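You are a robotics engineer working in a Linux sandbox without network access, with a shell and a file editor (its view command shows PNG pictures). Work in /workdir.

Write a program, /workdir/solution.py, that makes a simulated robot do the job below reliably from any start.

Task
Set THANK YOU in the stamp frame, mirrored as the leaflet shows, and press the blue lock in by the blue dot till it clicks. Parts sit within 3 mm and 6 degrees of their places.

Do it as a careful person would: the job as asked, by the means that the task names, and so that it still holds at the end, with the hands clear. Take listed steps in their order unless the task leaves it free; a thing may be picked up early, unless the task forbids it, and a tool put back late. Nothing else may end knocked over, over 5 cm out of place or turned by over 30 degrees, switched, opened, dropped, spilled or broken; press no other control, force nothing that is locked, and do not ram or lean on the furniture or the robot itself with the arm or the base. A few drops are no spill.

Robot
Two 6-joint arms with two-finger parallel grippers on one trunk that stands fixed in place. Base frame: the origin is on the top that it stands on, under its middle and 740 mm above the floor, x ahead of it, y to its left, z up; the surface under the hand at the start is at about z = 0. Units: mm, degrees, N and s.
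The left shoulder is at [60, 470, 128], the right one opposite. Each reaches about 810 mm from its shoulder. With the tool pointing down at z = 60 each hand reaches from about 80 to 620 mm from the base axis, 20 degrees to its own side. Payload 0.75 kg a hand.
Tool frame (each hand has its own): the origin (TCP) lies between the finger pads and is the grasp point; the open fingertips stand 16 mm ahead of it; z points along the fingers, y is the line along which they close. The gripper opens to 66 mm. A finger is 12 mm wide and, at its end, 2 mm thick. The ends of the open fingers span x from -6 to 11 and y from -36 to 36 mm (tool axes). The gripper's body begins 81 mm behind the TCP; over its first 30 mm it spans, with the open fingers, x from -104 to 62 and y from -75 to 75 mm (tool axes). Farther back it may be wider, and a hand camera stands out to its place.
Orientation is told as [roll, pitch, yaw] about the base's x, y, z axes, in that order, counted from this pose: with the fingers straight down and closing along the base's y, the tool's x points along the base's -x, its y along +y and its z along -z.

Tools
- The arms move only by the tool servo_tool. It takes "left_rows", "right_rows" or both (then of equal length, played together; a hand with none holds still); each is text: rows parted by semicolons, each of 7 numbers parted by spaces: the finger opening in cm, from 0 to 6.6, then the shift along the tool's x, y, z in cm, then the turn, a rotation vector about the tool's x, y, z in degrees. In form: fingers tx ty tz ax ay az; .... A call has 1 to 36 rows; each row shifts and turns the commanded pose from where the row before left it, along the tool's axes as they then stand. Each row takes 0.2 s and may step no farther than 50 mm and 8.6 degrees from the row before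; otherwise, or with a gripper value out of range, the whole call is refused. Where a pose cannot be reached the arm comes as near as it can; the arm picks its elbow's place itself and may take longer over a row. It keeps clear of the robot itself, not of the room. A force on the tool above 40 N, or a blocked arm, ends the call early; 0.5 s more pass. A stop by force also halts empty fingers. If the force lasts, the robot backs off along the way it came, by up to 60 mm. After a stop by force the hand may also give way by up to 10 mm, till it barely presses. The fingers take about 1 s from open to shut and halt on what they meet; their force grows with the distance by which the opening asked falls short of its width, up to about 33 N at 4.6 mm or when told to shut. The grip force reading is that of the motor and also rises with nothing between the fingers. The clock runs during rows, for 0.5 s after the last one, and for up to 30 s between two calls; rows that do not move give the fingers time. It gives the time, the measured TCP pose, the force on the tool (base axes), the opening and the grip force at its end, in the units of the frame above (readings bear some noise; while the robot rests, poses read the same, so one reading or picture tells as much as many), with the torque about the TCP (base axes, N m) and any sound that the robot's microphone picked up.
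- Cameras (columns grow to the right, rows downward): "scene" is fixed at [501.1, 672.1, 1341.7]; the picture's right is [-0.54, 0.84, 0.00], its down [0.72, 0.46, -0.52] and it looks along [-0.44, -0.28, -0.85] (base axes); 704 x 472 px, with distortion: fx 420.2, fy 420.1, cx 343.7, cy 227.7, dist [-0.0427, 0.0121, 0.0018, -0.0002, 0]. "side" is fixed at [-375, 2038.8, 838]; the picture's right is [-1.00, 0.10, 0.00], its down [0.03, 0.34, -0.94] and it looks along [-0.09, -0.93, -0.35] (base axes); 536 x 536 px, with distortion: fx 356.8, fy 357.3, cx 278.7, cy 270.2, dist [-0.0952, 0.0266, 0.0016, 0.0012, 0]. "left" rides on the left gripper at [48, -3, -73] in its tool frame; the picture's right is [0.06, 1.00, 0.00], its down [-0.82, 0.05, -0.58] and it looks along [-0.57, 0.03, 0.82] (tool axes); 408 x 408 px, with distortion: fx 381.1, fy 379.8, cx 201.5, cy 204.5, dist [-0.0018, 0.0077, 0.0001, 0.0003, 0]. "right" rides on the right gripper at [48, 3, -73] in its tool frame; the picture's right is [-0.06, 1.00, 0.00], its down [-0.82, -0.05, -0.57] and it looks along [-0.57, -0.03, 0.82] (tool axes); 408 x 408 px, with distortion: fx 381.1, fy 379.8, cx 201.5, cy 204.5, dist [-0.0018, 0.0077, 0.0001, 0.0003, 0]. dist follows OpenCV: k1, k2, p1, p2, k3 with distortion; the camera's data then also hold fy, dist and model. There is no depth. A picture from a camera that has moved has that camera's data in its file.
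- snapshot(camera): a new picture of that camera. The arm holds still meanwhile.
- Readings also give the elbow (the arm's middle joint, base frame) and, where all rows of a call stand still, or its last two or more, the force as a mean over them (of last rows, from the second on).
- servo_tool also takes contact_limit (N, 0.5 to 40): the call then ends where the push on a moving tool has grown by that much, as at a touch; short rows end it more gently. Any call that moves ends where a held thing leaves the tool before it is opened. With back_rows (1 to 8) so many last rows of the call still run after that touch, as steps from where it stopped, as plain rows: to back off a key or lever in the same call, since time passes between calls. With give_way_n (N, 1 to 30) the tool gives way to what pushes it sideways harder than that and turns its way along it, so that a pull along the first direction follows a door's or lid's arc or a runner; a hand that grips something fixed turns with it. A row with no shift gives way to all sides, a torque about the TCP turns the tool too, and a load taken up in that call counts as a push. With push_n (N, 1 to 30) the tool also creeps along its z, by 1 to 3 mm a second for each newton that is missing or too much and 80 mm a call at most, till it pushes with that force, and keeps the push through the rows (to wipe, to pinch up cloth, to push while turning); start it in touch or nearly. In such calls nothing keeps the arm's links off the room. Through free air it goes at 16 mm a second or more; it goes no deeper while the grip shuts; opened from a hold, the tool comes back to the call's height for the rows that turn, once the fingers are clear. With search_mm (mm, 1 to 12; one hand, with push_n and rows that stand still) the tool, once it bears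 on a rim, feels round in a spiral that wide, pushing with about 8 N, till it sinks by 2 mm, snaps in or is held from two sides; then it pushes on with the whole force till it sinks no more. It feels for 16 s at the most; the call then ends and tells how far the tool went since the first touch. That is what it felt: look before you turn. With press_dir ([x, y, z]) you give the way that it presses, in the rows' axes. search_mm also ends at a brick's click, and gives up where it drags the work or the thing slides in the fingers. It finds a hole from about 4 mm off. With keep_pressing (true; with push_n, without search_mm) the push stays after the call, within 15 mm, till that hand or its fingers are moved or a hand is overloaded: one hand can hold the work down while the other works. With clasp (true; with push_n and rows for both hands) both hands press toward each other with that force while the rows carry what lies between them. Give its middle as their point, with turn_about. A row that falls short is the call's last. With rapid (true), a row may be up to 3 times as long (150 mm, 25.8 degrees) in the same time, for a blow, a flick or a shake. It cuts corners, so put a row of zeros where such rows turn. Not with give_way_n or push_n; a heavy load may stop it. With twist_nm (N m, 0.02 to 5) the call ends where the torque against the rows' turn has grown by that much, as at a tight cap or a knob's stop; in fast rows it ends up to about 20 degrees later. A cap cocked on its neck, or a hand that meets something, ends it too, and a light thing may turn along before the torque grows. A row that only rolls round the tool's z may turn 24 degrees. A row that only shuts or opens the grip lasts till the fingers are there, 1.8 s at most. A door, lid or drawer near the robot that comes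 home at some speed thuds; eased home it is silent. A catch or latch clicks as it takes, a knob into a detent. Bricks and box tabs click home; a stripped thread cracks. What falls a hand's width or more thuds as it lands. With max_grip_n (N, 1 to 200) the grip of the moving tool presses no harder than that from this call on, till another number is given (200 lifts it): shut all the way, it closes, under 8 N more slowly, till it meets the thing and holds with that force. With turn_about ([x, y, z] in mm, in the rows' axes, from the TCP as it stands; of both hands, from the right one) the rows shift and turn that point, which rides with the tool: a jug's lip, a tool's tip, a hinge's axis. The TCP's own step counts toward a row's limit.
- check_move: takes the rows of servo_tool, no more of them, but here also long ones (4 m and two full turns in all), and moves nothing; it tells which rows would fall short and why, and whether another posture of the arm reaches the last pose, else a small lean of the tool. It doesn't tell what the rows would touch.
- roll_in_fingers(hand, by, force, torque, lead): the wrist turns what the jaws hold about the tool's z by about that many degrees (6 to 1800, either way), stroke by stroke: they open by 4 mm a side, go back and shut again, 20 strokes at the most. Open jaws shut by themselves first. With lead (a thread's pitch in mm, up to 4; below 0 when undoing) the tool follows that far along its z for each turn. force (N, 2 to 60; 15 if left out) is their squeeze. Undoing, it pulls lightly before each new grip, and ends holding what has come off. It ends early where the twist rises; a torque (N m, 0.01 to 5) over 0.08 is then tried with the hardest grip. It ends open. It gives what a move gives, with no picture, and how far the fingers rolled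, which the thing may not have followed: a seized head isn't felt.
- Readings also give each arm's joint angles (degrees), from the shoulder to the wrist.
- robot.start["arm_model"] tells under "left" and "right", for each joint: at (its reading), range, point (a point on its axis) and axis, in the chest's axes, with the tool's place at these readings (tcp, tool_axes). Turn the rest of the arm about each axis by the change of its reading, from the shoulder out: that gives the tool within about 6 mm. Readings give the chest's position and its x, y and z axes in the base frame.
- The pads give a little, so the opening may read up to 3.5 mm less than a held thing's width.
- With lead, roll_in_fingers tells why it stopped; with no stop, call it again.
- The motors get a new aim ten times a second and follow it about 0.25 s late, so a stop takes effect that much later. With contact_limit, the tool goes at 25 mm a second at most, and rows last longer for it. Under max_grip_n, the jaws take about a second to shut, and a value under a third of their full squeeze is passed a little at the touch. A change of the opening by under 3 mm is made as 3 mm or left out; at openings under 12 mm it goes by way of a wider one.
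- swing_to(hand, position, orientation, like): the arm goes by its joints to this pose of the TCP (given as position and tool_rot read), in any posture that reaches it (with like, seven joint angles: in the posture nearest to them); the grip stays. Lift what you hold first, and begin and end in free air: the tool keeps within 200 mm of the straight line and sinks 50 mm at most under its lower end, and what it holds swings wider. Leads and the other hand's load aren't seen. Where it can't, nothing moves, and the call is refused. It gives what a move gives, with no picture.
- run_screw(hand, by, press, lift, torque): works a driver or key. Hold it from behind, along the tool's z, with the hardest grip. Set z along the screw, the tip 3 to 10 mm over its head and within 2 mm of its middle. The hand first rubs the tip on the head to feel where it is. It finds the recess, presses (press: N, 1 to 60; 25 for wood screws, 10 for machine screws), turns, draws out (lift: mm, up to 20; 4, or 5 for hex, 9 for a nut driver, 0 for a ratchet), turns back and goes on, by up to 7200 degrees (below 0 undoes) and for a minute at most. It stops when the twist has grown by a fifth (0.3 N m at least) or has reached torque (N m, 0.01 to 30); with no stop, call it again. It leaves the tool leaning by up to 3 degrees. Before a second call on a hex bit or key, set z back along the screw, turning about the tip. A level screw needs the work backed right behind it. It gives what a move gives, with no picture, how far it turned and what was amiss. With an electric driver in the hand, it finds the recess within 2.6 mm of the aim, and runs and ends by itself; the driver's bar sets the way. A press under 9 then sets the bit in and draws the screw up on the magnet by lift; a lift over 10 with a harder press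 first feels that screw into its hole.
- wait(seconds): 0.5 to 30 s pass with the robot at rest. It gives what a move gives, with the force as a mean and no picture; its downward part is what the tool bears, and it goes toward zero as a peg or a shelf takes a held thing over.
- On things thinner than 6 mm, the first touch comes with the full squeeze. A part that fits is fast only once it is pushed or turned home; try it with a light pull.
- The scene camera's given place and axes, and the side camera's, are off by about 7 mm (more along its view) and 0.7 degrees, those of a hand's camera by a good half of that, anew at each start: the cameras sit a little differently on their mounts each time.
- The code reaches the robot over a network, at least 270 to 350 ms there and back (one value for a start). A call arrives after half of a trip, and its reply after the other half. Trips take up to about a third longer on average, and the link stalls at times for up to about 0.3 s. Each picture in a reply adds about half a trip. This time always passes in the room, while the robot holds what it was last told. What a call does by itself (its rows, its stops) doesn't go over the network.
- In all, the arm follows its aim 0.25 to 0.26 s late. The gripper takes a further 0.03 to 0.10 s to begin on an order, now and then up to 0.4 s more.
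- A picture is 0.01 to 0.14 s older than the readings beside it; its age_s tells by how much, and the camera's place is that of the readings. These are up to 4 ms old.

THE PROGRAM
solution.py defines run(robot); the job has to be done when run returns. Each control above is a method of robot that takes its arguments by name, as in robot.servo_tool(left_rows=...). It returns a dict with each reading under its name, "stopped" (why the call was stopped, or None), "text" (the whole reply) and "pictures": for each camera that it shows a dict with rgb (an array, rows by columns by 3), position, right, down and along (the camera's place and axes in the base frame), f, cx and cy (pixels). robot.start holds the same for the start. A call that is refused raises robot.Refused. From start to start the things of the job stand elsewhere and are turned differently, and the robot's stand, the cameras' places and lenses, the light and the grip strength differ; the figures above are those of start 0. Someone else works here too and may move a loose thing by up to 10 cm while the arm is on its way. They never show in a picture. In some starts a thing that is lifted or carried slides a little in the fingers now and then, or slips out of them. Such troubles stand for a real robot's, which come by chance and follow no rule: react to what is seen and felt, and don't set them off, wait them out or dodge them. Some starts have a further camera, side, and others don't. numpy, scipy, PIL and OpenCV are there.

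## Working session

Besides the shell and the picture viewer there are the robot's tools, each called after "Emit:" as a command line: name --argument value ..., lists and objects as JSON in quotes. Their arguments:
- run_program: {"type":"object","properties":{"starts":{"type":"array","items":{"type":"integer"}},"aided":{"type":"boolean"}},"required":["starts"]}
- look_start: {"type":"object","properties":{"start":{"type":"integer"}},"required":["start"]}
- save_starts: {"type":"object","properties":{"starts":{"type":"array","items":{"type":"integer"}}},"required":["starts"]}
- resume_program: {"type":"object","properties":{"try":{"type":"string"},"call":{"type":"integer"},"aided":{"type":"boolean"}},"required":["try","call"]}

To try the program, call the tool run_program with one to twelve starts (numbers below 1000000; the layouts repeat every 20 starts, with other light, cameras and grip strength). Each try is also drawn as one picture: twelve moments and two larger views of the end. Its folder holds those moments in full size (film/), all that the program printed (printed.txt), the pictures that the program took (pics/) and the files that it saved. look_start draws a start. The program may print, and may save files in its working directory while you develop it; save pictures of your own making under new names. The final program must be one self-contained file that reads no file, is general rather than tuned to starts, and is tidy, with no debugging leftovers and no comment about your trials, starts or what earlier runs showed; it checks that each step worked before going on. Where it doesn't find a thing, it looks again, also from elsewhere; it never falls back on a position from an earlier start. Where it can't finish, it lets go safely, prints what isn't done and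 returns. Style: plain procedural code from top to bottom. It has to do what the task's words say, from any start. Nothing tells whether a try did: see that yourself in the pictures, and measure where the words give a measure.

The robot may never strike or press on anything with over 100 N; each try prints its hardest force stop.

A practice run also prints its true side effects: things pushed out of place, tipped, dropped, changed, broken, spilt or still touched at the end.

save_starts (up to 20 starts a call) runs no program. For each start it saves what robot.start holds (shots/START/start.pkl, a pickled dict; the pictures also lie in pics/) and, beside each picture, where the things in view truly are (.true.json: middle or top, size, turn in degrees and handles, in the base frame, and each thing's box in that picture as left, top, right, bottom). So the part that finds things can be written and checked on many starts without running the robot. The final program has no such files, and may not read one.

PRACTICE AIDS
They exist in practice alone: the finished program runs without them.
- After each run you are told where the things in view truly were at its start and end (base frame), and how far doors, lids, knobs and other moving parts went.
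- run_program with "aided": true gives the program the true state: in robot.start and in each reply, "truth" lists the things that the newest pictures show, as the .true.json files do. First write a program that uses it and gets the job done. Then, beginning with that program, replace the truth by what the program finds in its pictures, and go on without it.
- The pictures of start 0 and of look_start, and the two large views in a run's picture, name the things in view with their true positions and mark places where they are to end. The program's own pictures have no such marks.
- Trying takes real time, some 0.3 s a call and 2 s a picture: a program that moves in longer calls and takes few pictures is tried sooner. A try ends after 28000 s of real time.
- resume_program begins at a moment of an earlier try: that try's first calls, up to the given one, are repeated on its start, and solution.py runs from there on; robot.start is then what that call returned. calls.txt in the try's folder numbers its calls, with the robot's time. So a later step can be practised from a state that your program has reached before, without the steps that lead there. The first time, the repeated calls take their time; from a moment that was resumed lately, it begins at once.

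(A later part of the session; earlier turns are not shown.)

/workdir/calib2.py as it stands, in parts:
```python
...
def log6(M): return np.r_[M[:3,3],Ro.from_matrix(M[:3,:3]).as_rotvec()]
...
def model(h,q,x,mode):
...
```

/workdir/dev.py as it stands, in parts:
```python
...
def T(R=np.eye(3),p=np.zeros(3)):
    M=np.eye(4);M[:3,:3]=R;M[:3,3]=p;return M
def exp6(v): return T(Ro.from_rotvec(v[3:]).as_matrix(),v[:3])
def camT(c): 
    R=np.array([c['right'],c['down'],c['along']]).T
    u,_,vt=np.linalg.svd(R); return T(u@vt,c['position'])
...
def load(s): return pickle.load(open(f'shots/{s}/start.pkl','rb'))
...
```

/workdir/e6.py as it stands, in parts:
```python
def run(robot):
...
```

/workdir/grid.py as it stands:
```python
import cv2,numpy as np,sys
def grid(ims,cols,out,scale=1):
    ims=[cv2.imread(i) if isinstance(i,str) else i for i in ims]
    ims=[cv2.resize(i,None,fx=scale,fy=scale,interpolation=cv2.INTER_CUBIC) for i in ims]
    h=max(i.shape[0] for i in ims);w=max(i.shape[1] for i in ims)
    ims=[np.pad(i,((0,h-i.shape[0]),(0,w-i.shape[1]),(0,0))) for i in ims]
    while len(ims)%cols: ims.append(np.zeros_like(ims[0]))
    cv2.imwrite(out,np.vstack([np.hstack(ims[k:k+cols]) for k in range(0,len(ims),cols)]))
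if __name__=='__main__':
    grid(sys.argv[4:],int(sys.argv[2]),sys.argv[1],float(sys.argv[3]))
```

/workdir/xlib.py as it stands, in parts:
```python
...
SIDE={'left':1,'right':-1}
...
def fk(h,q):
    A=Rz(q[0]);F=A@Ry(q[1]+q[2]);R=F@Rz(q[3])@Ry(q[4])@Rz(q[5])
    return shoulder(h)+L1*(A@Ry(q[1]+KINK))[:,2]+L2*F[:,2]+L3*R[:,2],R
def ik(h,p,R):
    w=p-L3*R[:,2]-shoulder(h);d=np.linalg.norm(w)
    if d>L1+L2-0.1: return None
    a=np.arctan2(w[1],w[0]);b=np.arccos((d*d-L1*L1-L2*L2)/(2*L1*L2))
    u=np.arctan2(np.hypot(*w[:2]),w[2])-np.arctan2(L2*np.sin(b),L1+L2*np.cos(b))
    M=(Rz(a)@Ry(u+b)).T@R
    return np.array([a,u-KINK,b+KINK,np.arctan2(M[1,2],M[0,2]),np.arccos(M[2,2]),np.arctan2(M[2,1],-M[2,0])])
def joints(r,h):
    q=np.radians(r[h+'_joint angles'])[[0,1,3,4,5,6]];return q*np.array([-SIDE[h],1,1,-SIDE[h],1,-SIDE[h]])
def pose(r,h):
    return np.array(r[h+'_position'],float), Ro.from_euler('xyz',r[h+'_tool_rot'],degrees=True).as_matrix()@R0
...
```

View /workdir/start0/pics/000_scene.png

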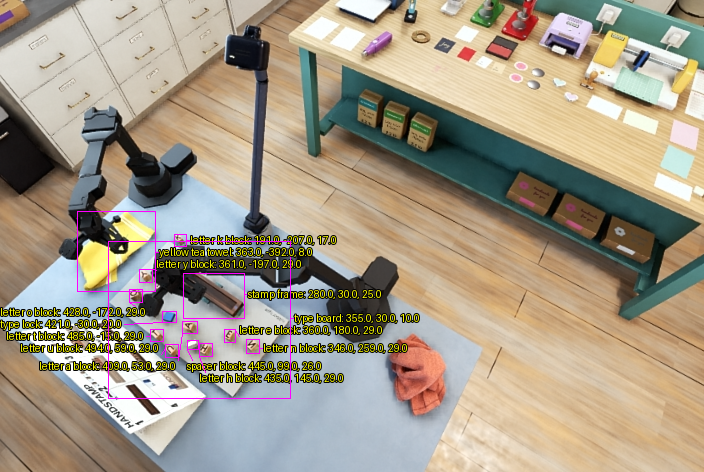

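```bash
cd /workdir && python - <<'E'
import pickle
from grid import grid
L,th=pickle.load(open('cal1.pkl','rb'))
print(len(L))
grid([l['pic']['rgb'][:,:,::-1] for l in L[::4]],4,'v/a.png',1)
L=pickle.load(open('runs/007_start13/log.pkl','rb'))
grid([l['pic']['rgb'][:,:,::-1] for l in L],4,'v/b.png',1)
E
cat e3.py e4.py | head -80
```

```text
48
def run(robot):
    x=X(robot); rng=np.random.default_rng(1)
    for h,o,sg in (('left','right',1),('right','left',-1)):
        x.go(o,[300,-330*sg,230],ypr(0),quiet=True)
        n=0; yaws=np.linspace(-200,90,24)*sg
        while n<24:
            tgt=np.array([rng.uniform(300,430),sg*rng.uniform(-60,170),20]); R=ypr(yaws[n]+rng.uniform(-15,15),rng.uniform(-20,35),rng.uniform(-15,15))
            al=R@np.array([-.574,0,.819]); p=tgt-al*rng.uniform(110,200)
            if not x.ok(h,p,R) or not clear(p,R,85) or p[0]<170: continue
            r=x.go(h,p,R,quiet=True,line=True)
            a=x.snap(h)
            n+=1
        p=np.array([290,10*sg,110.]);R=ypr(-90*sg)
        x.go(h,p,R,line=True,quiet=True)
        for d in [2,2,2,-2,-2,-2,-2,-2,-2,-2,-2,2,2,2,2,2,2,2,2,2]:
            p=p+[0,0,d];x.go(h,p,R,quiet=True)
        for k in range(20):
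            p=p+rng.normal(0,4,3);R=Ro.from_rotvec(rng.normal(0,.01,3)).as_matrix()@R;x.go(h,p,R,quiet=True)
        x.go(h,[300,330*sg,230],ypr(-30*sg),quiet=True)
    x.save()
def run(robot):
    x=X(robot)
    x.go('left',[300,200,200],ypr(-90,0),quiet=True)
    x.go('right',[300,-110,160],ypr(90,-55),quiet=True)
    x.go('left',[300,130,90],ypr(-90,0),quiet=True)
    x.snap('right')
    x.go('left',[300,130,90],ypr(0,0),quiet=True)
    x.snap('right')
    x.go('left',[300,50,130],ypr(0,0),quiet=True)
    x.snap('right')
    x.go('left',[300,50,130],ypr(-90,0),quiet=True)
    x.snap('right')
    x.go('left',[300,50,130],ypr(-90,0),g=0,hold=6,quiet=True)
    x.snap('right');x.snap('left')
    x.go('left',[300,50,130],ypr(90,0),g=28,hold=6,quiet=True)
    x.snap('right');x.snap('left')
    x.go('left',[300,50,130],ypr(90,0),g=45,hold=6,quiet=True)
    x.snap('left')
    x.go('right',[300,-250,200],ypr(90,0),quiet=True)
    for p,R in [([280,120,75],ypr(90,15)),([280,110,70],ypr(0,0)),([280,120,75],ypr(-90,30)),([280,40,75],ypr(-90,20)),([280,-30,75],ypr(-90,-10)),([290,-30,75],ypr(-40,-15)),([280,100,75],ypr(-180,0))]:
        if x.go('left',p,R,g=66,line=True,quiet=True): x.snap('left','frame')
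    x.save()
```

View /workdir/v/a.png

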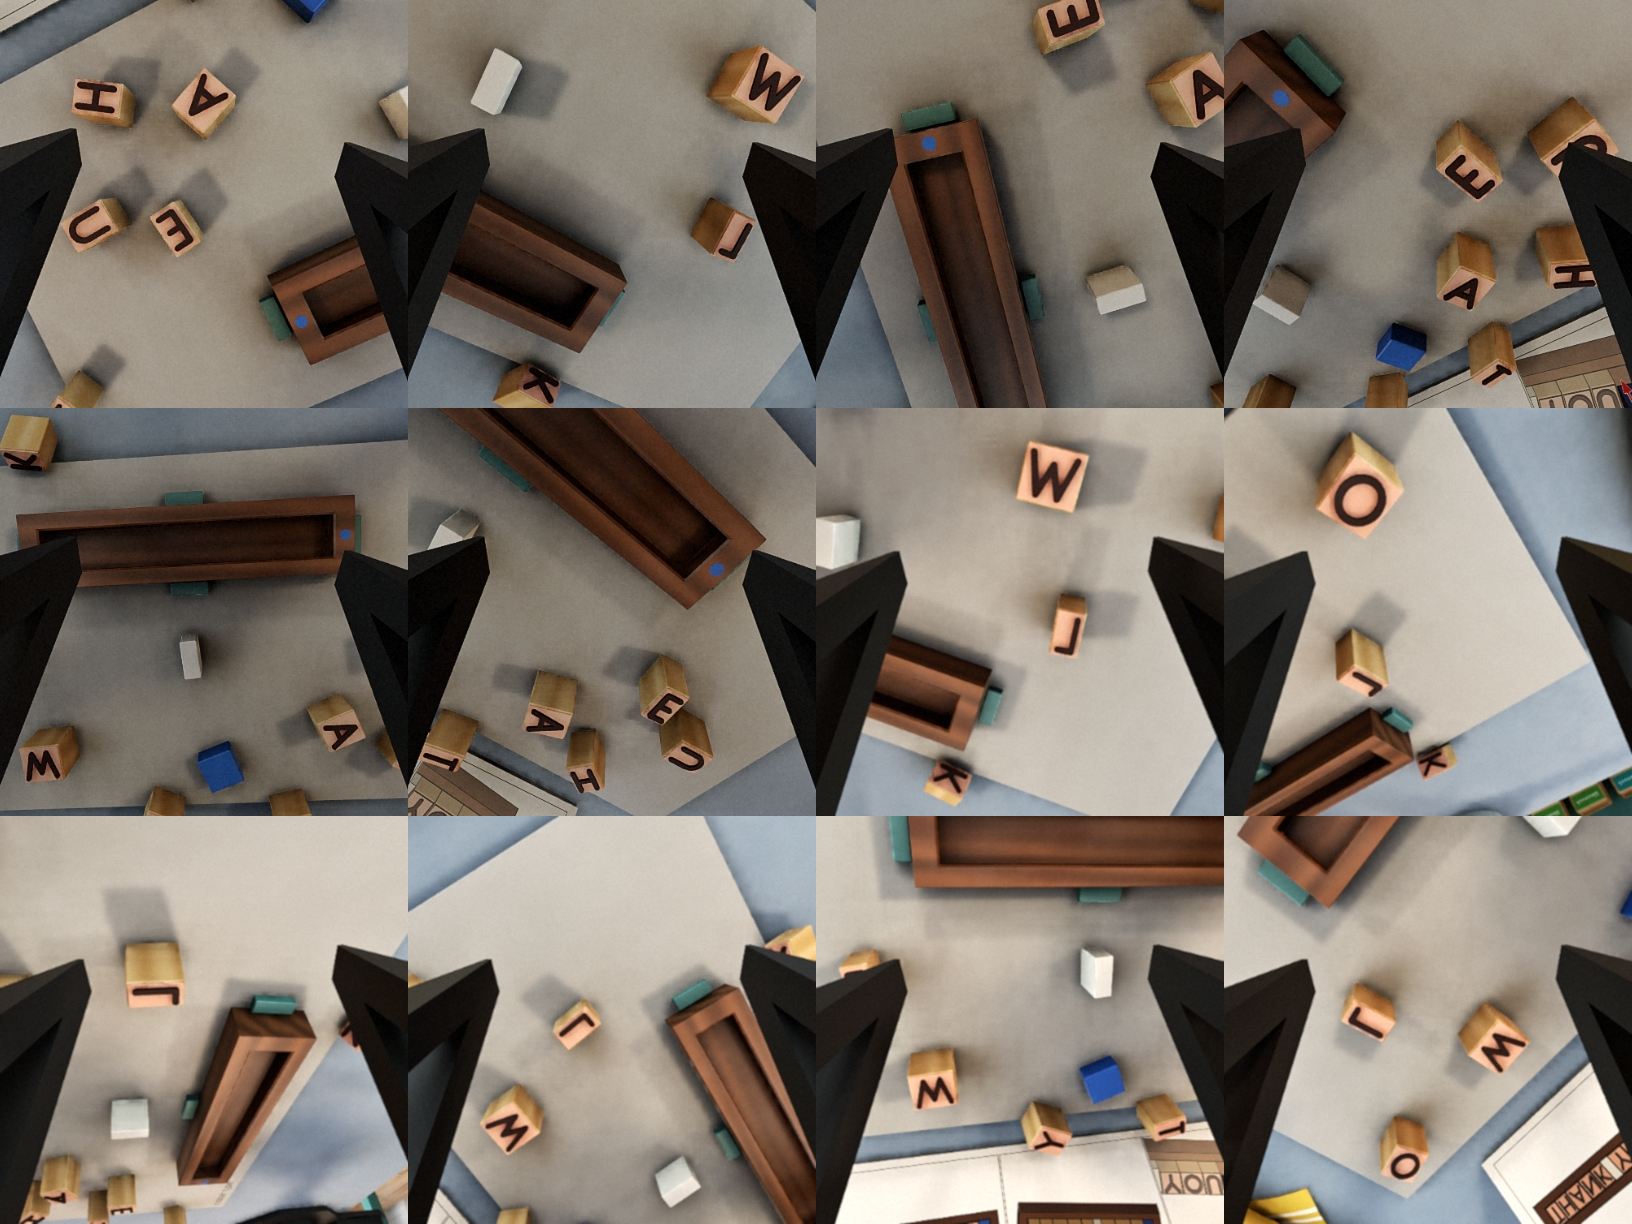

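View /workdir/v/b.png

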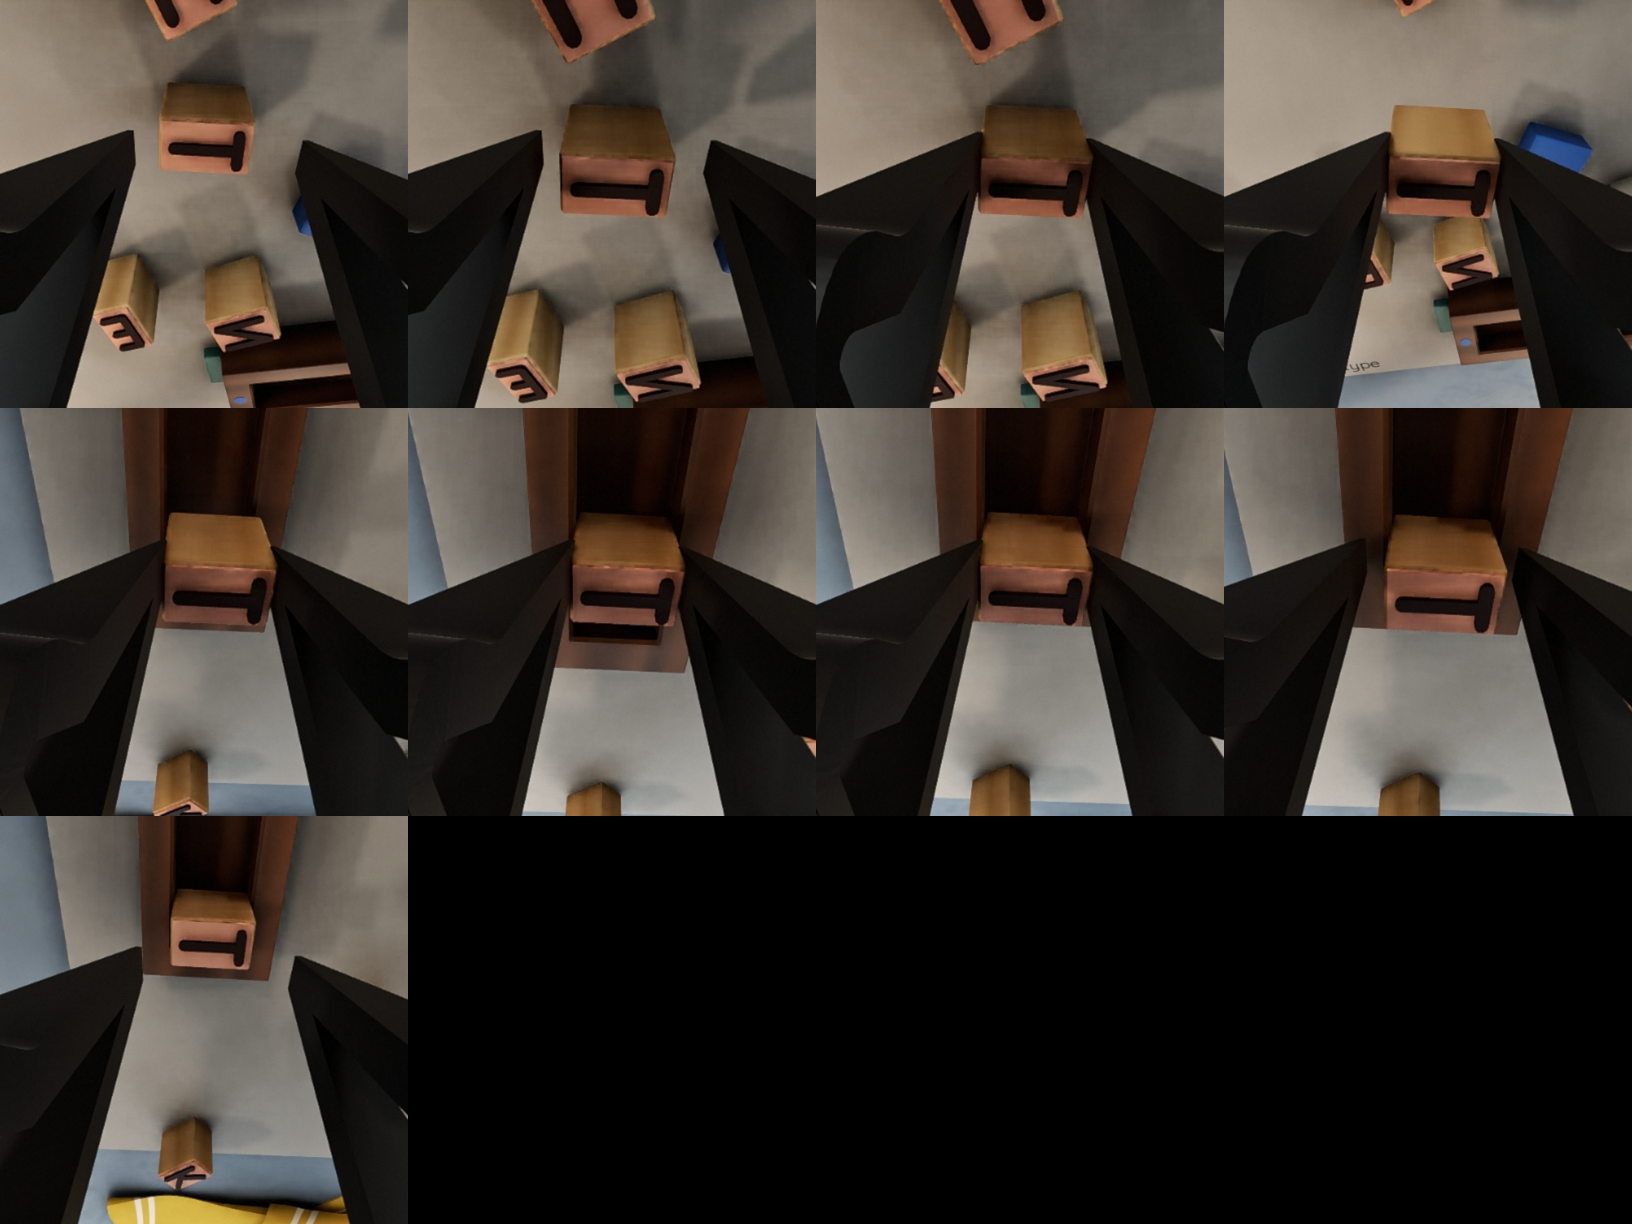

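```bash
cd /workdir
df -h . | tail -1; ls runs runs/007_start13 runs/007_start13/pics | head -60; head -c 1500 runs/007_start13/calls.txt; python - <<'E'
import pickle
d=pickle.load(open('shots/0/start.pkl','rb'))
print(d.keys()); print({k:v for k,v in d['pictures']['left'].items() if k!='rgb'}); print(d['text'][-1500:])
E
```

```text
/dev/vda        252G  1.9G   80G   3% /
runs:
002_start0
003_start0
004_start1
004_start5
004_start9
005_start1
005_start13
005_start5
005_start9
006_start13
007_start13
008_start2

runs/007_start13:
calls.txt
film
film.png
log.pkl
moves.pkl
pics
printed.txt
solution.py

runs/007_start13/pics:
000_left.json
000_left.png
000_right.json
000_right.png
000_scene.json
000_scene.png
000_side.json
000_side.png
009_left.json
009_left.png
013_left.json
013_left.png
015_left.json
015_left.png
017_left.json
017_left.png
023_left.json
023_left.png
033_left.json
033_left.png
039_left.json
039_left.png
042_left.json
042_left.png
044_left.json
044_left.png
1 1.9 s servo_tool
2 7.8 s servo_tool
3 9.7 s wait
4 11.4 s servo_tool
5 13.3 s wait
6 14.6 s servo_tool
7 14.9 s snapshot
8 17.0 s servo_tool
9 18.4 s servo_tool
10 18.8 s snapshot
11 20.2 s servo_tool
12 20.6 s snapshot
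13 22.4 s servo_tool
14 22.8 s snapshot
15 26.8 s servo_tool
16 28.4 s servo_tool
17 29.5 s servo_tool
18 30.8 s servo_tool
19 31.1 s snapshot
20 33.0 s servo_tool
21 34.1 s servo_tool
22 35.7 s servo_tool
23 36.8 s servo_tool
24 38.1 s servo_tool
25 39.6 s servo_tool
26 41.3 s servo_tool
27 41.7 s snapshot
28 43.5 s servo_tool
29 45.2 s servo_tool
30 46.7 s servo_tool
31 48.0 s servo_tool
32 48.4 s snapshot
33 49.9 s servo_tool
34 50.2 s snapshot
35 52.3 s servo_tool
36 52.7 s snapshot
dict_keys(['stopped', 'text', 'time_s', 'left_position', 'left_tool_rot', 'left_contact_force', 'left_moment', 'left_gripper_width', 'left_gripper_force', 'left_joint angles', 'left_elbow', 'right_position', 'right_tool_rot', 'right_contact_force', 'right_moment', 'right_gripper_width', 'right_gripper_force', 'right_joint angles', 'right_elbow', 'chest position', 'chest axes', 'pictures', 'arm_model'])
{'position': array([300.3,  69. , 302. ]), 'right': array([-0.0563,  0.9984,  0.0129]), 'down': array([0.8222, 0.039 , 0.5679]), 'along': array([ 0.5664,  0.0426, -0.8231]), 'f': 381.1, 'cx': 201.5, 'cy': 204.5, 'fy': 379.8, 'dist': array([-0.0018,  0.0077,  0.0001,  0.0003,  0.    ]), 'model': 'radial', 'age_s': 0.015}
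time_s: 0.0
left_position: [346.6, 73.2, 227.7]
left_tool_rot: [0.7, 0.6, -0.2]
left_contact_force: [0.7, -0.6, 0.2]
left_moment: [0.04, 0.02, 0.03]
left_gripper_width: 66.0
left_gripper_force: 0.0
left_joint angles: [54.1, 29.7, 0.0, 47.2, 0.1, 104.0, 53.9]
left_elbow: [176.9, 307.9, 359.0]
right_position: [361.0, -212.3, 229.6]
right_tool_rot: [-0.5, 0.4, 0.0]
right_contact_force: [1.1, -0.4, 0.2]
right_moment: [-0.01, 0.03, -0.01]
right_gripper_width: 66.0
right_gripper_force: 0.1
right_joint angles: [40.6, 7.6, 0.0, 80.1, 0.0, 92.9, 40.5]
right_elbow: [135.0, -406.1, 416.9]
chest position: [0.1, -0.1, 128.0]
chest axes: [[1.0, -0.0002, 0.0], [0.0002, 1.0, 0.0], [0.0, 0.0, 1.0]]
```

```bash
cd /workdir && python - <<'E'
import pickle,cv2
from grid import grid
ims=[]
for s,h in[(0,'left'),(3,'right'),(5,'left'),(8,'right')]:
    d=pickle.load(open(f'shots/{s}/start.pkl','rb'))
    im=d['pictures'][h]['rgb'][:,:,::-1]
    im=(255*(im/255.)**0.6).astype('uint8')
    ims+=[cv2.resize(im[90:230,0:140],None,fx=3,fy=3,interpolation=cv2.INTER_CUBIC),cv2.resize(im[90:230,268:408],None,fx=3,fy=3,interpolation=cv2.INTER_CUBIC)]
grid(ims,4,'v/a.png',1)
E
```

```text
(no output)
```

View /workdir/v/a.png

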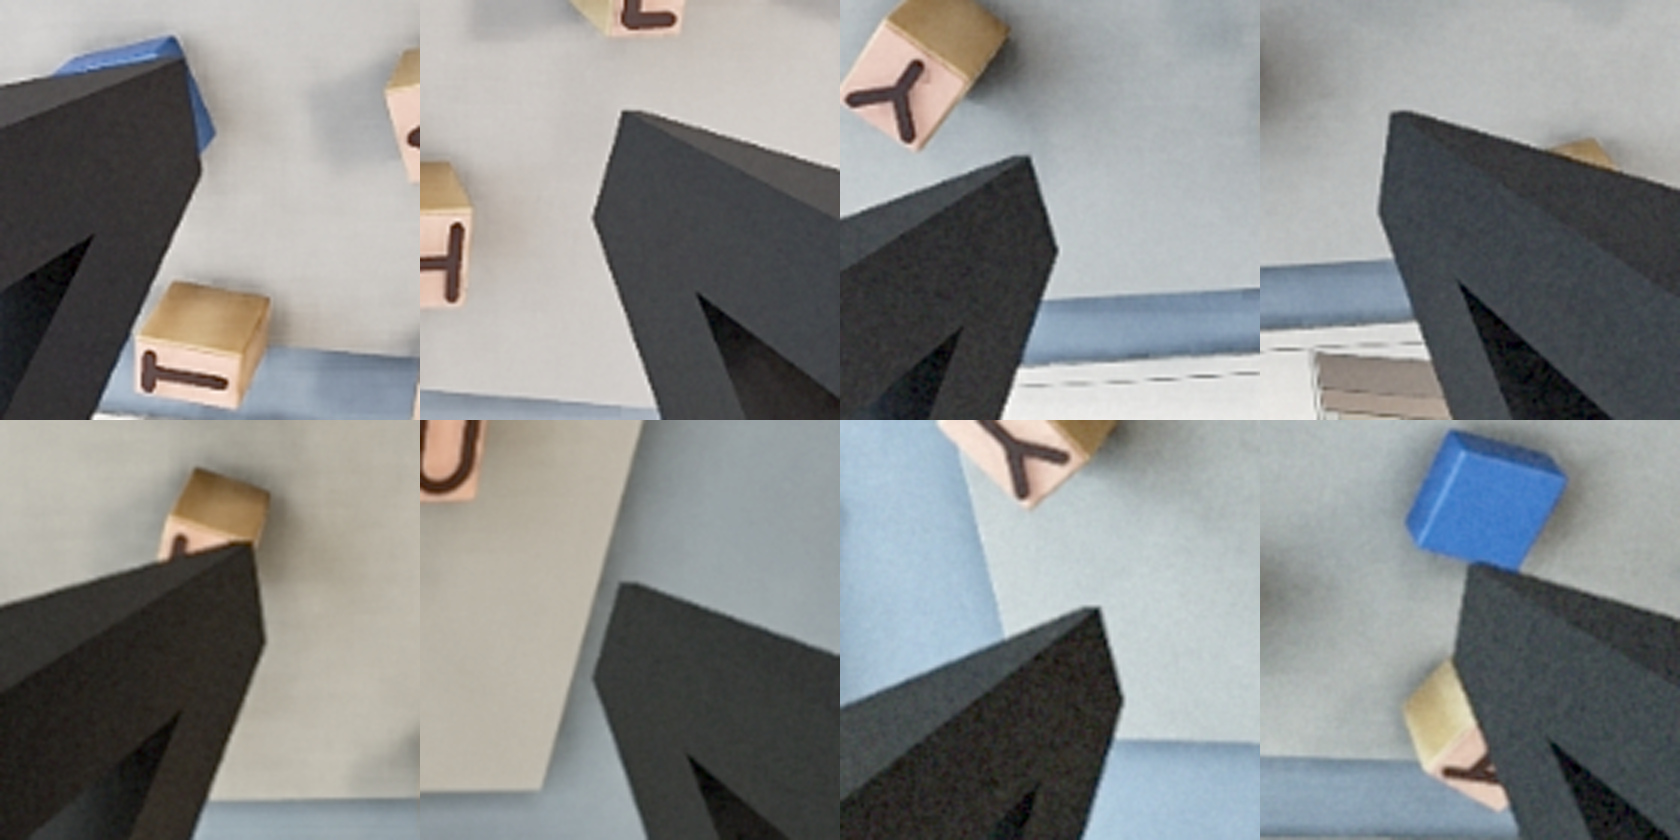

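```bash
cd /workdir && python - <<'E'
from dev import *
from xlib import *
np.set_printoptions(linewidth=200,suppress=True,precision=3)
for s in range(20):
    d=load(s)
    for h in ('left','right'):
        c=d['pictures'][h];p,R=pose(d,h);M=np.linalg.inv(T(R,p))@camT(c)
        if s<8 or h=='left': print(s,h,M[:3,3].round(1),Ro.from_matrix(M[:3,:3]).as_euler('ZYX',degrees=True).round(1),c['rgb'].shape,c['f'],c['fy'],c['cx'],c['cy'],c['dist'][:2])
E
```

```text
0 left [ 47.1  -3.5 -73.9] [ 86.6   0.  -35.2] (408, 408, 3) 381.1 379.8 201.5 204.5 [-0.002  0.008]
0 right [ 47.4   3.2 -73.6] [ 93.4   0.  -35.1] (408, 408, 3) 381.1 379.8 201.5 204.5 [-0.002  0.008]
1 left [ 47.   -2.4 -73.9] [ 86.7  -0.1 -35. ] (408, 408, 3) 381.1 379.8 201.5 204.5 [-0.002  0.008]
1 right [ 47.8   3.2 -73.5] [ 93.4  -0.1 -35. ] (408, 408, 3) 381.1 379.8 201.5 204.5 [-0.002  0.008]
2 left [ 48.2  -3.2 -73.9] [ 86.6   0.  -35. ] (408, 408, 3) 381.1 379.8 201.5 204.5 [-0.002  0.008]
2 right [ 47.5   2.9 -73.7] [ 93.5  -0.  -35.1] (408, 408, 3) 381.1 379.8 201.5 204.5 [-0.002  0.008]
3 left [ 47.1  -3.7 -74.4] [ 86.6  -0.1 -35.1] (408, 408, 3) 381.1 379.8 201.5 204.5 [-0.002  0.008]
3 right [ 47.4   3.4 -73.8] [ 93.5  -0.  -35.1] (408, 408, 3) 381.1 379.8 201.5 204.5 [-0.002  0.008]
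4 left [ 47.2  -3.8 -74.5] [ 86.6   0.  -35. ] (408, 408, 3) 381.1 379.8 201.5 204.5 [-0.002  0.008]
4 right [ 47.6   3.3 -73.4] [ 93.4   0.  -35.1] (408, 408, 3) 381.1 379.8 201.5 204.5 [-0.002  0.008]
5 left [ 47.2  -2.2 -74.2] [ 86.6  -0.1 -35.1] (408, 408, 3) 381.1 379.8 201.5 204.5 [-0.002  0.008]
5 right [ 48.3   3.1 -73.6] [ 93.4  -0.1 -35.1] (408, 408, 3) 381.1 379.8 201.5 204.5 [-0.002  0.008]
6 left [ 47.6  -3.8 -74.4] [ 86.6  -0.1 -35.2] (408, 408, 3) 381.1 379.8 201.5 204.5 [-0.002  0.008]
6 right [ 47.3   3.3 -73.9] [ 93.5  -0.  -35.2] (408, 408, 3) 381.1 379.8 201.5 204.5 [-0.002  0.008]
7 left [ 48.2  -3.1 -73.9] [ 86.5   0.  -35.1] (408, 408, 3) 381.1 379.8 201.5 204.5 [-0.002  0.008]
7 right [ 47.5   2.6 -73.7] [ 93.5   0.  -35.1] (408, 408, 3) 381.1 379.8 201.5 204.5 [-0.002  0.008]
8 left [ 46.9  -2.7 -74.3] [ 86.7  -0.  -35. ] (408, 408, 3) 381.1 379.8 201.5 204.5 [-0.002  0.008]
9 left [ 48.5  -3.9 -73.8] [ 86.6   0.1 -35. ] (408, 408, 3) 381.1 379.8 201.5 204.5 [-0.002  0.008]
10 left [ 46.9  -2.3 -74.4] [ 86.6  -0.  -35.1] (408, 408, 3) 381.1 379.8 201.5 204.5 [-0.002  0.008]
11 left [ 47.8  -2.1 -73.8] [ 86.5   0.1 -35.1] (408, 408, 3) 381.1 379.8 201.5 204.5 [-0.002  0.008]
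12 left [ 47.2  -2.1 -74.3] [ 86.5   0.  -35.2] (408, 408, 3) 381.1 379.8 201.5 204.5 [-0.002  0.008]
13 left [ 48.1  -3.4 -74.2] [ 86.5   0.  -35.2] (408, 408, 3) 381.1 379.8 201.5 204.5 [-0.002  0.008]
14 left [ 47.2  -2.1 -74.2] [ 86.5   0.1 -35.1] (408, 408, 3) 381.1 379.8 201.5 204.5 [-0.002  0.008]
15 left [ 48.   -2.5 -74. ] [ 86.5  -0.  -35.1] (408, 408, 3) 381.1 379.8 201.5 204.5 [-0.002  0.008]
16 left [ 48.4  -2.4 -74.1] [ 86.6  -0.1 -35.1] (408, 408, 3) 381.1 379.8 201.5 204.5 [-0.002  0.008]
17 left [ 47.8  -3.5 -74. ] [ 86.6  -0.  -35.1] (408, 408, 3) 381.1 379.8 201.5 204.5 [-0.002  0.008]
18 left [ 48.   -2.4 -74.1] [ 86.5   0.1 -35.1] (408, 408, 3) 381.1 379.8 201.5 204.5 [-0.002  0.008]
19 left [ 47.2  -3.7 -74.5] [ 86.6   0.1 -35. ] (408, 408, 3) 381.1 379.8 201.5 204.5 [-0.002  0.008]
```

```bash
cd /workdir && python - <<'E'
from dev import *
from xlib import *
np.set_printoptions(linewidth=200,suppress=True,precision=2)
for s in (1,5,9,13):
    L,th=pickle.load(open(f'cal{s}.pkl','rb'))
    for h in SIDE:
        A=[]
        for l in L:
            if l['h']!=h: continue
            p,R=pose(l['r'],h);M=np.linalg.inv(T(R,p))@camT(l['pic'])
            A.append(np.r_[M[:3,3],Ro.from_matrix(M[:3,:3]).as_euler('ZYX',degrees=True)])
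        print(s,h,np.median(A,0),np.std(A,0))
print(L[0]['r']['text'])
E
```

```text
1 left [ 47.9   -2.69 -73.8   86.63  -0.02 -35.06] [0.78 0.72 0.46 0.12 0.13 0.2 ]
1 right [ 47.79   3.25 -73.44  93.55   0.02 -35.1 ] [0.8  0.75 0.37 0.12 0.18 0.17]
5 left [ 48.01  -2.63 -73.82  86.54   0.   -35.13] [0.82 1.02 0.87 0.12 0.16 0.21]
5 right [ 47.9    3.04 -73.59  93.51  -0.01 -35.09] [0.65 0.75 0.46 0.11 0.17 0.19]
9 left [ 48.62  -3.09 -73.54  86.57   0.03 -35.07] [0.95 0.94 0.49 0.1  0.14 0.2 ]
9 right [ 47.56   3.23 -73.7   93.54   0.02 -35.09] [0.77 0.9  0.45 0.11 0.19 0.17]
13 left [ 47.88  -3.11 -74.09  86.49   0.02 -35.09] [0.85 0.77 0.31 0.13 0.15 0.22]
13 right [ 47.61   3.02 -73.63  93.38   0.03 -35.16] [0.84 0.69 0.45 0.13 0.17 0.2 ]
time_s: 8.3
left_position: [366.3, 142.4, 160.6]
left_tool_rot: [-6.0, 31.0, 149.5]
left_contact_force: [8.6, -14.2, 2.1]
left_moment: [0.23, 0.28, 0.23]
left_gripper_width: 66.0
left_gripper_force: 0.1
left_joint angles: [54.7, 2.9, 0.0, 105.4, -24.4, 47.9, -141.5]
left_elbow: [102.9, 409.0, 425.2]
right_position: [299.9, -330.3, 225.3]
right_tool_rot: [-0.1, 0.6, -0.1]
right_contact_force: [7.8, 5.7, 3.4]
right_moment: [-0.2, 0.18, 0.0]
right_gripper_width: 66.0
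right_gripper_force: 0.2
right_joint angles: [30.1, -15.0, 0.0, 106.6, 0.2, 89.1, 30.2]
right_elbow: [43.1, -480.1, 433.0]
left joints allow a turn about the tool's z of: [30.0, -310.0]
chest position: [0.0, 0.2, 128.1]
chest axes: [[1.0, 0.0, 0.0], [0.0, 1.0, 0.0], [0.0, 0.0, 1.0]]
```

```bash
cd /workdir && python - <<'E'
from calib2 import *
def nom(h): return T(Ro.from_euler('ZYX',[90-3.45*SIDE[h],0,-35.1],degrees=True).as_matrix(),[47.8,-3*SIDE[h],-73.7])
def qc(l):
    M=camT(l['pic'])@np.linalg.inv(nom(l['h']));return ik(l['h'],M[:3,3],M[:3,:3])
for s in(1,5,9,13):
    L,th=pickle.load(open(f'cal{s}.pkl','rb'))
    for h in SIDE:
        G=[l for l in L if l['h']==h and l['q']>0.72]
        o=[]
        for nm,qf in(('joints',lambda l:joints(l['r'],h)),('tool',lambda l:ik(h,*pose(l['r'],h))),('cam',qc)):
            Q=[qf(l) for l in G]
            def res(x):
                o=[]
                for l,q in zip(G,Q):
                    e=log6(np.linalg.inv(l['Tc'])@model(h,q,x,1))
                    C=np.linalg.inv(l['H']+np.eye(6)*1e-6)*20+np.diag([.4]*3+[.002]*3)**2
                    o+=list(np.linalg.cholesky(np.linalg.inv(C)).T@e)
                return np.r_[o,x[:6]/0.1,x[6:9]/5,x[9:12]/.03,x[12:16]/.05]
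            f=least_squares(res,np.zeros(16),loss='soft_l1',f_scale=2,x_scale='jac');o+=[nm,round(f.cost)]
        D=np.degrees([qc(l)-joints(l['r'],h) for l in G]);D2=np.degrees([ik(h,*pose(l['r'],h))-joints(l['r'],h) for l in G])
        print(s,h,len(G),o,f.x[6:9].round(1),np.degrees(f.x[9:16]).round(1),'cam-j',D.std(0).round(2),'tool-j',D2.std(0).round(2))
E
```

```text
1 left 12 ['joints', 22, 'tool', 22, 'cam', 5] [-1.5 -0.3  0.4] [-0.  -0.   0.3 -0.7  0.2 -0.5  0.4] cam-j [0.1  0.15 0.31 0.21 0.14 0.2 ] tool-j [0.03 0.03 0.1  0.08 0.06 0.07]
1 right 11 ['joints', 19, 'tool', 18, 'cam', 12] [-2.5 -0.6 -3.2] [ 0.2 -0.1  0.  -0.5 -0.1  0.1  0.2] cam-j [0.12 0.2  0.28 0.2  0.18 0.14] tool-j [0.04 0.05 0.07 0.08 0.06 0.08]
5 left 8 ['joints', 27, 'tool', 26, 'cam', 22] [-1.5  1.1 -7.1] [-0.2  0.1  0.3 -1.3  1.7 -0.9  1.1] cam-j [0.07 0.13 0.29 0.13 0.16 0.16] tool-j [0.03 0.04 0.04 0.05 0.06 0.05]
5 right 14 ['joints', 17, 'tool', 17, 'cam', 12] [-3.2  0.9  6.2] [ 0.2 -0.1  0.3 -0.6 -0.2  0.1  0.4] cam-j [0.1  0.18 0.25 0.17 0.17 0.11] tool-j [0.03 0.04 0.05 0.06 0.05 0.04]
9 left 7 ['joints', 8, 'tool', 6, 'cam', 2] [0.2 5.3 1.4] [ 0.2  0.1 -0.4  0.3  0.2  0.2 -0.5] cam-j [0.05 0.15 0.2  0.21 0.11 0.27] tool-j [0.03 0.03 0.06 0.05 0.05 0.03]
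9 right 11 ['joints', 24, 'tool', 25, 'cam', 14] [-4.2  2.6  6.9] [-0.1  0.   0.3  0.5 -0.7  0.1 -0.4] cam-j [0.11 0.23 0.38 0.22 0.28 0.24] tool-j [0.04 0.05 0.08 0.06 0.09 0.08]
13 left 12 ['joints', 22, 'tool', 20, 'cam', 7] [-3.5 -1.1 -3.1] [-0.3 -0.1  0.2 -0.5 -0.   0.  -0. ] cam-j [0.07 0.21 0.4  0.19 0.25 0.15] tool-j [0.04 0.06 0.1  0.06 0.05 0.05]
13 right 15 ['joints', 35, 'tool', 31, 'cam', 23] [-2.7  2.3 -0.3] [ 0.1 -0.2  0.4  0.4  0.8 -0.1 -0.4] cam-j [0.13 0.15 0.26 0.27 0.19 0.17] tool-j [0.04 0.05 0.07 0.06 0.07 0.05]
```

```bash
cd /workdir && python - <<'E'
from calib2 import *
def nom(h): return T(Ro.from_euler('ZYX',[90-3.45*SIDE[h],0,-35.1],degrees=True).as_matrix(),[47.8,-3*SIDE[h],-73.7])
def qc(c,h):
    M=camT(c)@np.linalg.inv(nom(h));return ik(h,M[:3,3],M[:3,:3])
L,th=pickle.load(open('cal13.pkl','rb'))
G=[l for l in L if l['h']=='left']
for a,l in zip(G,G[1:]):
    q=joints(l['r'],'left')
    print(np.degrees(q-joints(a['r'],'left')).round(0),'cam-j',np.degrees(qc(l['pic'],'left')-q).round(2),'j-cmd',np.degrees(q-ik('left',*l['cmd'])).round(2))
print()
for s in range(8):
    d=load(s);print(np.degrees(qc(d['pictures']['left'],'left')-joints(d,'left')).round(2),np.degrees(qc(d['pictures']['right'],'right')-joints(d,'right')).round(2))
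L=pickle.load(open('runs/007_start13/log.pkl','rb'))
for l in L: print(np.degrees(qc(l['pic'],'left')-joints(l['r'],'left')).round(2))
E
```

```text
[  2.  34. -54. -13.  47.  -1.] cam-j [-0.06  0.53 -1.12 -0.08  0.97  0.01] j-cmd [-0.08 -0.84  1.11  0.15 -0.95 -0.28]
[ -8. -14.  19.  13.  -4. -34.] cam-j [-0.09 -0.08  0.07  0.16  0.12 -0.21] j-cmd [ 0.14  1.44 -0.48 -0.32  0.16  0.45]
[-10.  11. -14.   4.  -7. -24.] cam-j [-0.11  0.25 -0.64  0.1   0.34 -0.04] j-cmd [ 0.17 -0.69  0.33  0.07  0.61  0.65]
[  4.   9. -14.  -7.   5.  -1.] cam-j [-0.06  0.37 -0.91 -0.11  0.53 -0.02] j-cmd [-0.17 -0.61  0.48  0.44 -0.    0.36]
[ 39.  -0.   3. -40.   4.  23.] cam-j [-0.06  0.03 -0.2  -0.27  0.18 -0.2 ] j-cmd [-0.15 -0.86  1.34  0.37 -0.78 -0.13]
[ -2. -26.  47.  11. -28. -13.] cam-j [-0.21 -0.15  0.03  0.38  0.04 -0.45] j-cmd [ 0.29  1.76 -0.41 -0.77  0.17  0.62]
[-14.  28. -49.  -3.  25. -34.] cam-j [-0.16  0.47 -1.08  0.08  0.58 -0.33] j-cmd [ 0.17 -0.06  0.    0.06 -0.08  0.04]
[-17. -21.  31.  27.   5. -16.] cam-j [-0.13 -0.14  0.16  0.34  0.19 -0.26] j-cmd [ 0.16  1.96 -1.08 -0.4  -0.28  0.03]
[ 18.  -2.   8. -16. -19.  -8.] cam-j [-0.07 -0.1   0.   -0.02 -0.02 -0.19] j-cmd [-0.39  1.79 -0.71  0.17  0.34  0.22]
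[  8.   2.  -6. -18.  -1.  16.] cam-j [-0.04 -0.08 -0.05 -0.21 -0.16  0.09] j-cmd [-0.19 -0.59  0.13  0.23  0.35 -0.28]
[-22.  13. -26.  22.  21. -43.] cam-j [-0.12 -0.01 -0.26  0.15  0.19 -0.22] j-cmd [ 0.04 -0.55  0.23 -0.    0.08 -0.  ]
[ 12. -29.  49.  -7. -21. -11.] cam-j [-0.01 -0.15  0.03  0.04  0.07 -0.49] j-cmd [-0.22  1.4  -0.91  0.01  0.45  0.43]
[-16.   7. -13.  -2.   1. -16.] cam-j [-0.17  0.15 -0.46  0.06  0.26 -0.26] j-cmd [ 0.14 -0.6   0.57  0.36  0.    0.04]
[ 15.  11. -13.  -6.  11.   8.] cam-j [-0.02  0.19 -0.51  0.04  0.29 -0.2 ] j-cmd [-0.41 -1.04  1.17  0.21 -0.62 -0.21]
[  1.   5. -10.  -1.  19. -19.] cam-j [-0.08 -0.08 -0.09  0.01  0.31 -0.47] j-cmd [-0.19 -0.47  0.16  0.16 -0.38  0.36]
[ -6.  11. -34. -14.  17. -28.] cam-j [-0.07  0.15 -0.61 -0.18  0.31 -0.44] j-cmd [ 0.16 -0.03 -0.81  0.13  0.33 -0.18]
[-11. -27.  52.  27. -40. -21.] cam-j [-0.24 -0.26  0.32  0.51 -0.07 -0.33] j-cmd [ 0.22  1.59 -0.87 -0.16  0.53  0.26]
[  3.  -0.   7.  -2.   0. -16.] cam-j [-0.11 -0.16 -0.01  0.09  0.24 -0.32] j-cmd [-0.45  0.93 -0.63  0.47 -0.24  0.04]
[ 19.  11. -15. -33.  -3.  25.] cam-j [-0.05  0.05 -0.1  -0.37 -0.12 -0.02] j-cmd [-0.33 -0.72  0.61  0.51  0.14 -0.41]
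[-18.  -8.  10.  28.  -1. -27.] cam-j [-0.2  -0.19  0.1   0.46  0.15 -0.31] j-cmd [ 0.07  1.56 -0.66 -0.42  0.16 -0.14]
[ 14. -11.  12. -17.  -3.  -9.] cam-j [ 0.04 -0.26  0.27 -0.14 -0.06 -0.35] j-cmd [-0.3   1.13 -0.32  0.31  0.18  0.26]
[-11.  11.  -8.   8. -12. -14.] cam-j [-0.23 -0.06 -0.11  0.23 -0.19 -0.43] j-cmd [ 0.4  -0.27  0.05 -0.24  0.61  0.3 ]
[ 23.  13. -17. -15.  15.   1.] cam-j [ 0.    0.19 -0.4  -0.08  0.52 -0.3 ] j-cmd [-0.32 -0.69  0.69  0.22 -0.76  0.23]

[-0.01  0.23 -0.59  0.08  0.35  0.01] [-0.   -0.    0.01 -0.06  0.03  0.01]
[ 0.11 -0.05 -0.05 -0.04  0.01  0.24] [-0.02 -0.13  0.13  0.    0.04  0.08]
[-0.06 -0.09  0.02 -0.    0.07 -0.08] [-0.03 -0.15  0.1  -0.04 -0.01 -0.02]
[-0.03  0.08 -0.3   0.    0.13  0.03] [-0.02  0.11 -0.37 -0.14  0.23 -0.02]
[-0.04  0.26 -0.56 -0.06  0.32 -0.01] [ 0.01 -0.03 -0.02  0.06  0.07  0.01]
[ 0.15 -0.08  0.04 -0.02  0.05  0.19] [ 0.04 -0.08  0.15 -0.04  0.06  0.12]
[-0.05  0.05 -0.41  0.07  0.19  0.01] [ 0.04 -0.01 -0.1  -0.12  0.05  0.15]
[-0.1  -0.15  0.02  0.06  0.08 -0.12] [-0.03 -0.21  0.32 -0.01 -0.2  -0.03]
[-0.18 -0.12 -0.03  0.05  0.18 -0.29]
[-0.11 -0.13 -0.06  0.07  0.19 -0.26]
[-0.18 -0.12  0.01  0.04  0.2  -0.21]
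[-0.16 -0.   -0.2   0.09  0.29 -0.21]
[-0.09  0.04 -0.36  0.08  0.27 -0.18]
[-0.05  0.07 -0.27  0.02  0.17 -0.14]
[-0.02  0.11 -0.5   0.02  0.28 -0.11]
[-0.04  0.04 -0.29  0.11  0.18 -0.18]
[-0.08  0.35 -1.23  0.09  0.77 -0.17]
```

```bash
cd /workdir && python - <<'E'
from calib2 import *
def nom(h): return T(Ro.from_euler('ZYX',[90-3.45*SIDE[h],0,-35.1],degrees=True).as_matrix(),[47.8,-3*SIDE[h],-73.7])
for s in(1,5,9,13):
    L,th=pickle.load(open(f'cal{s}.pkl','rb'))
    for h in SIDE:
        G=[l for l in L if l['h']==h]
        for mode in (0,1):
            def res(x):
                o=[]
                for l in G:
                    p,R=pose(l['r'],h)
                    M=exp6(x[:6])@T(R,p) if mode==0 else T(*fk(h,ik(h,p,R)+x[:6])[::-1])
                    o.append(log6(np.linalg.inv(camT(l['pic']))@M@nom(h)@exp6(x[6:]))*[1,1,1,200,200,200])
                return np.r_[np.ravel(o),x*.01]
            f=least_squares(res,np.zeros(12));x=f.x
            print(s,h,mode,x[:3].round(2) if mode==0 else np.degrees(x[:3]).round(2),np.degrees(x[3:6]).round(2),x[6:9].round(2),np.degrees(x[9:]).round(2),'rms',f.fun[:-12].reshape(-1,6).std(0).round(2))
E
```

```text
1 left 0 [0.43 0.17 1.15] [-0.03  0.05 -0.02] [ 0.15 -0.28  0.56] [ 0.01 -0.02  0.03] rms [0.6  0.6  0.36 0.66 0.45 0.38]
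1 left 1 [ 0.08  0.05 -0.11] [-0.08  0.08  0.36] [-0.   -0.    0.08] [ 0.01  0.14 -0.17] rms [0.63 0.64 0.39 0.65 0.48 0.4 ]
1 right 0 [-0.31  0.59 -0.72] [-0.01  0.02 -0.04] [ 0.05  0.23 -0.48] [-0.    0.    0.08] rms [0.69 0.64 0.47 0.61 0.54 0.5 ]
1 right 1 [0.05 0.04 0.13] [ 0.   -0.15  0.26] [ 0.    0.29 -0.57] [-0.    0.11 -0.06] rms [0.66 0.64 0.45 0.61 0.54 0.49]
5 left 0 [ 0.87 -0.12  0.82] [-0.09 -0.04  0.05] [ 0.07 -0.32  0.52] [ 0.02 -0.01  0.04] rms [0.85 0.84 0.61 0.72 0.46 0.44]
5 left 1 [ 0.1  -0.08  0.02] [-0.04 -0.    0.17] [ 0.   -0.14  0.25] [ 0.01  0.07 -0.05] rms [0.85 0.86 0.63 0.73 0.48 0.43]
5 right 0 [-0.13  0.55 -0.61] [-0.03 -0.04 -0.07] [ 0.01 -0.01 -0.16] [0.   0.03 0.01] rms [0.66 0.56 0.43 0.61 0.45 0.52]
5 right 1 [ 0.07 -0.01  0.11] [-0.08 -0.1   0.33] [ 0.    0.1  -0.34] [-0.    0.15 -0.14] rms [0.63 0.57 0.44 0.6  0.49 0.52]
9 left 0 [ 0.01 -0.68  1.14] [ 0.03  0.02 -0.01] [ 0.03 -1.11  0.6 ] [0.01 0.01 0.03] rms [0.76 0.61 0.34 0.69 0.48 0.34]
9 left 1 [-0.06  0.14 -0.22] [-0.02  0.09  0.02] [-0.   -0.64 -0.32] [ 0.01  0.05 -0.02] rms [0.84 0.72 0.4  0.69 0.48 0.38]
9 right 0 [ 0.44  0.94 -0.25] [ 0.06  0.04 -0.08] [ 0.    0.37 -0.51] [0.02 0.01 0.01] rms [0.89 0.57 0.5  0.59 0.53 0.49]
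9 right 1 [-0.04  0.07  0.04] [ 0.07 -0.15  0.07] [ 0.    0.46 -0.59] [ 0.02  0.04 -0.02] rms [0.87 0.63 0.5  0.62 0.53 0.45]
13 left 0 [-0.16 -0.39  0.54] [ 0.03 -0.05 -0.03] [ 0.08 -0.26  0.44] [ 0.    0.06 -0.1 ] rms [0.59 0.49 0.31 0.75 0.53 0.39]
13 left 1 [-0.09  0.06 -0.15] [0.05 0.08 0.03] [ 0.    0.02 -0.1 ] [-0.    0.1  -0.18] rms [0.63 0.51 0.35 0.76 0.55 0.42]
13 right 0 [ 0.7  -0.01 -0.52] [ 0.07 -0.06  0.03] [ 0.2   0.15 -0.21] [-0.01  0.05 -0.01] rms [0.66 0.65 0.53 0.69 0.43 0.46]
13 right 1 [-0.05  0.01  0.01] [-0.02 -0.1   0.04] [0.   0.03 0.01] [-0.01  0.11 -0.11] rms [0.67 0.65 0.51 0.73 0.48 0.46]
```

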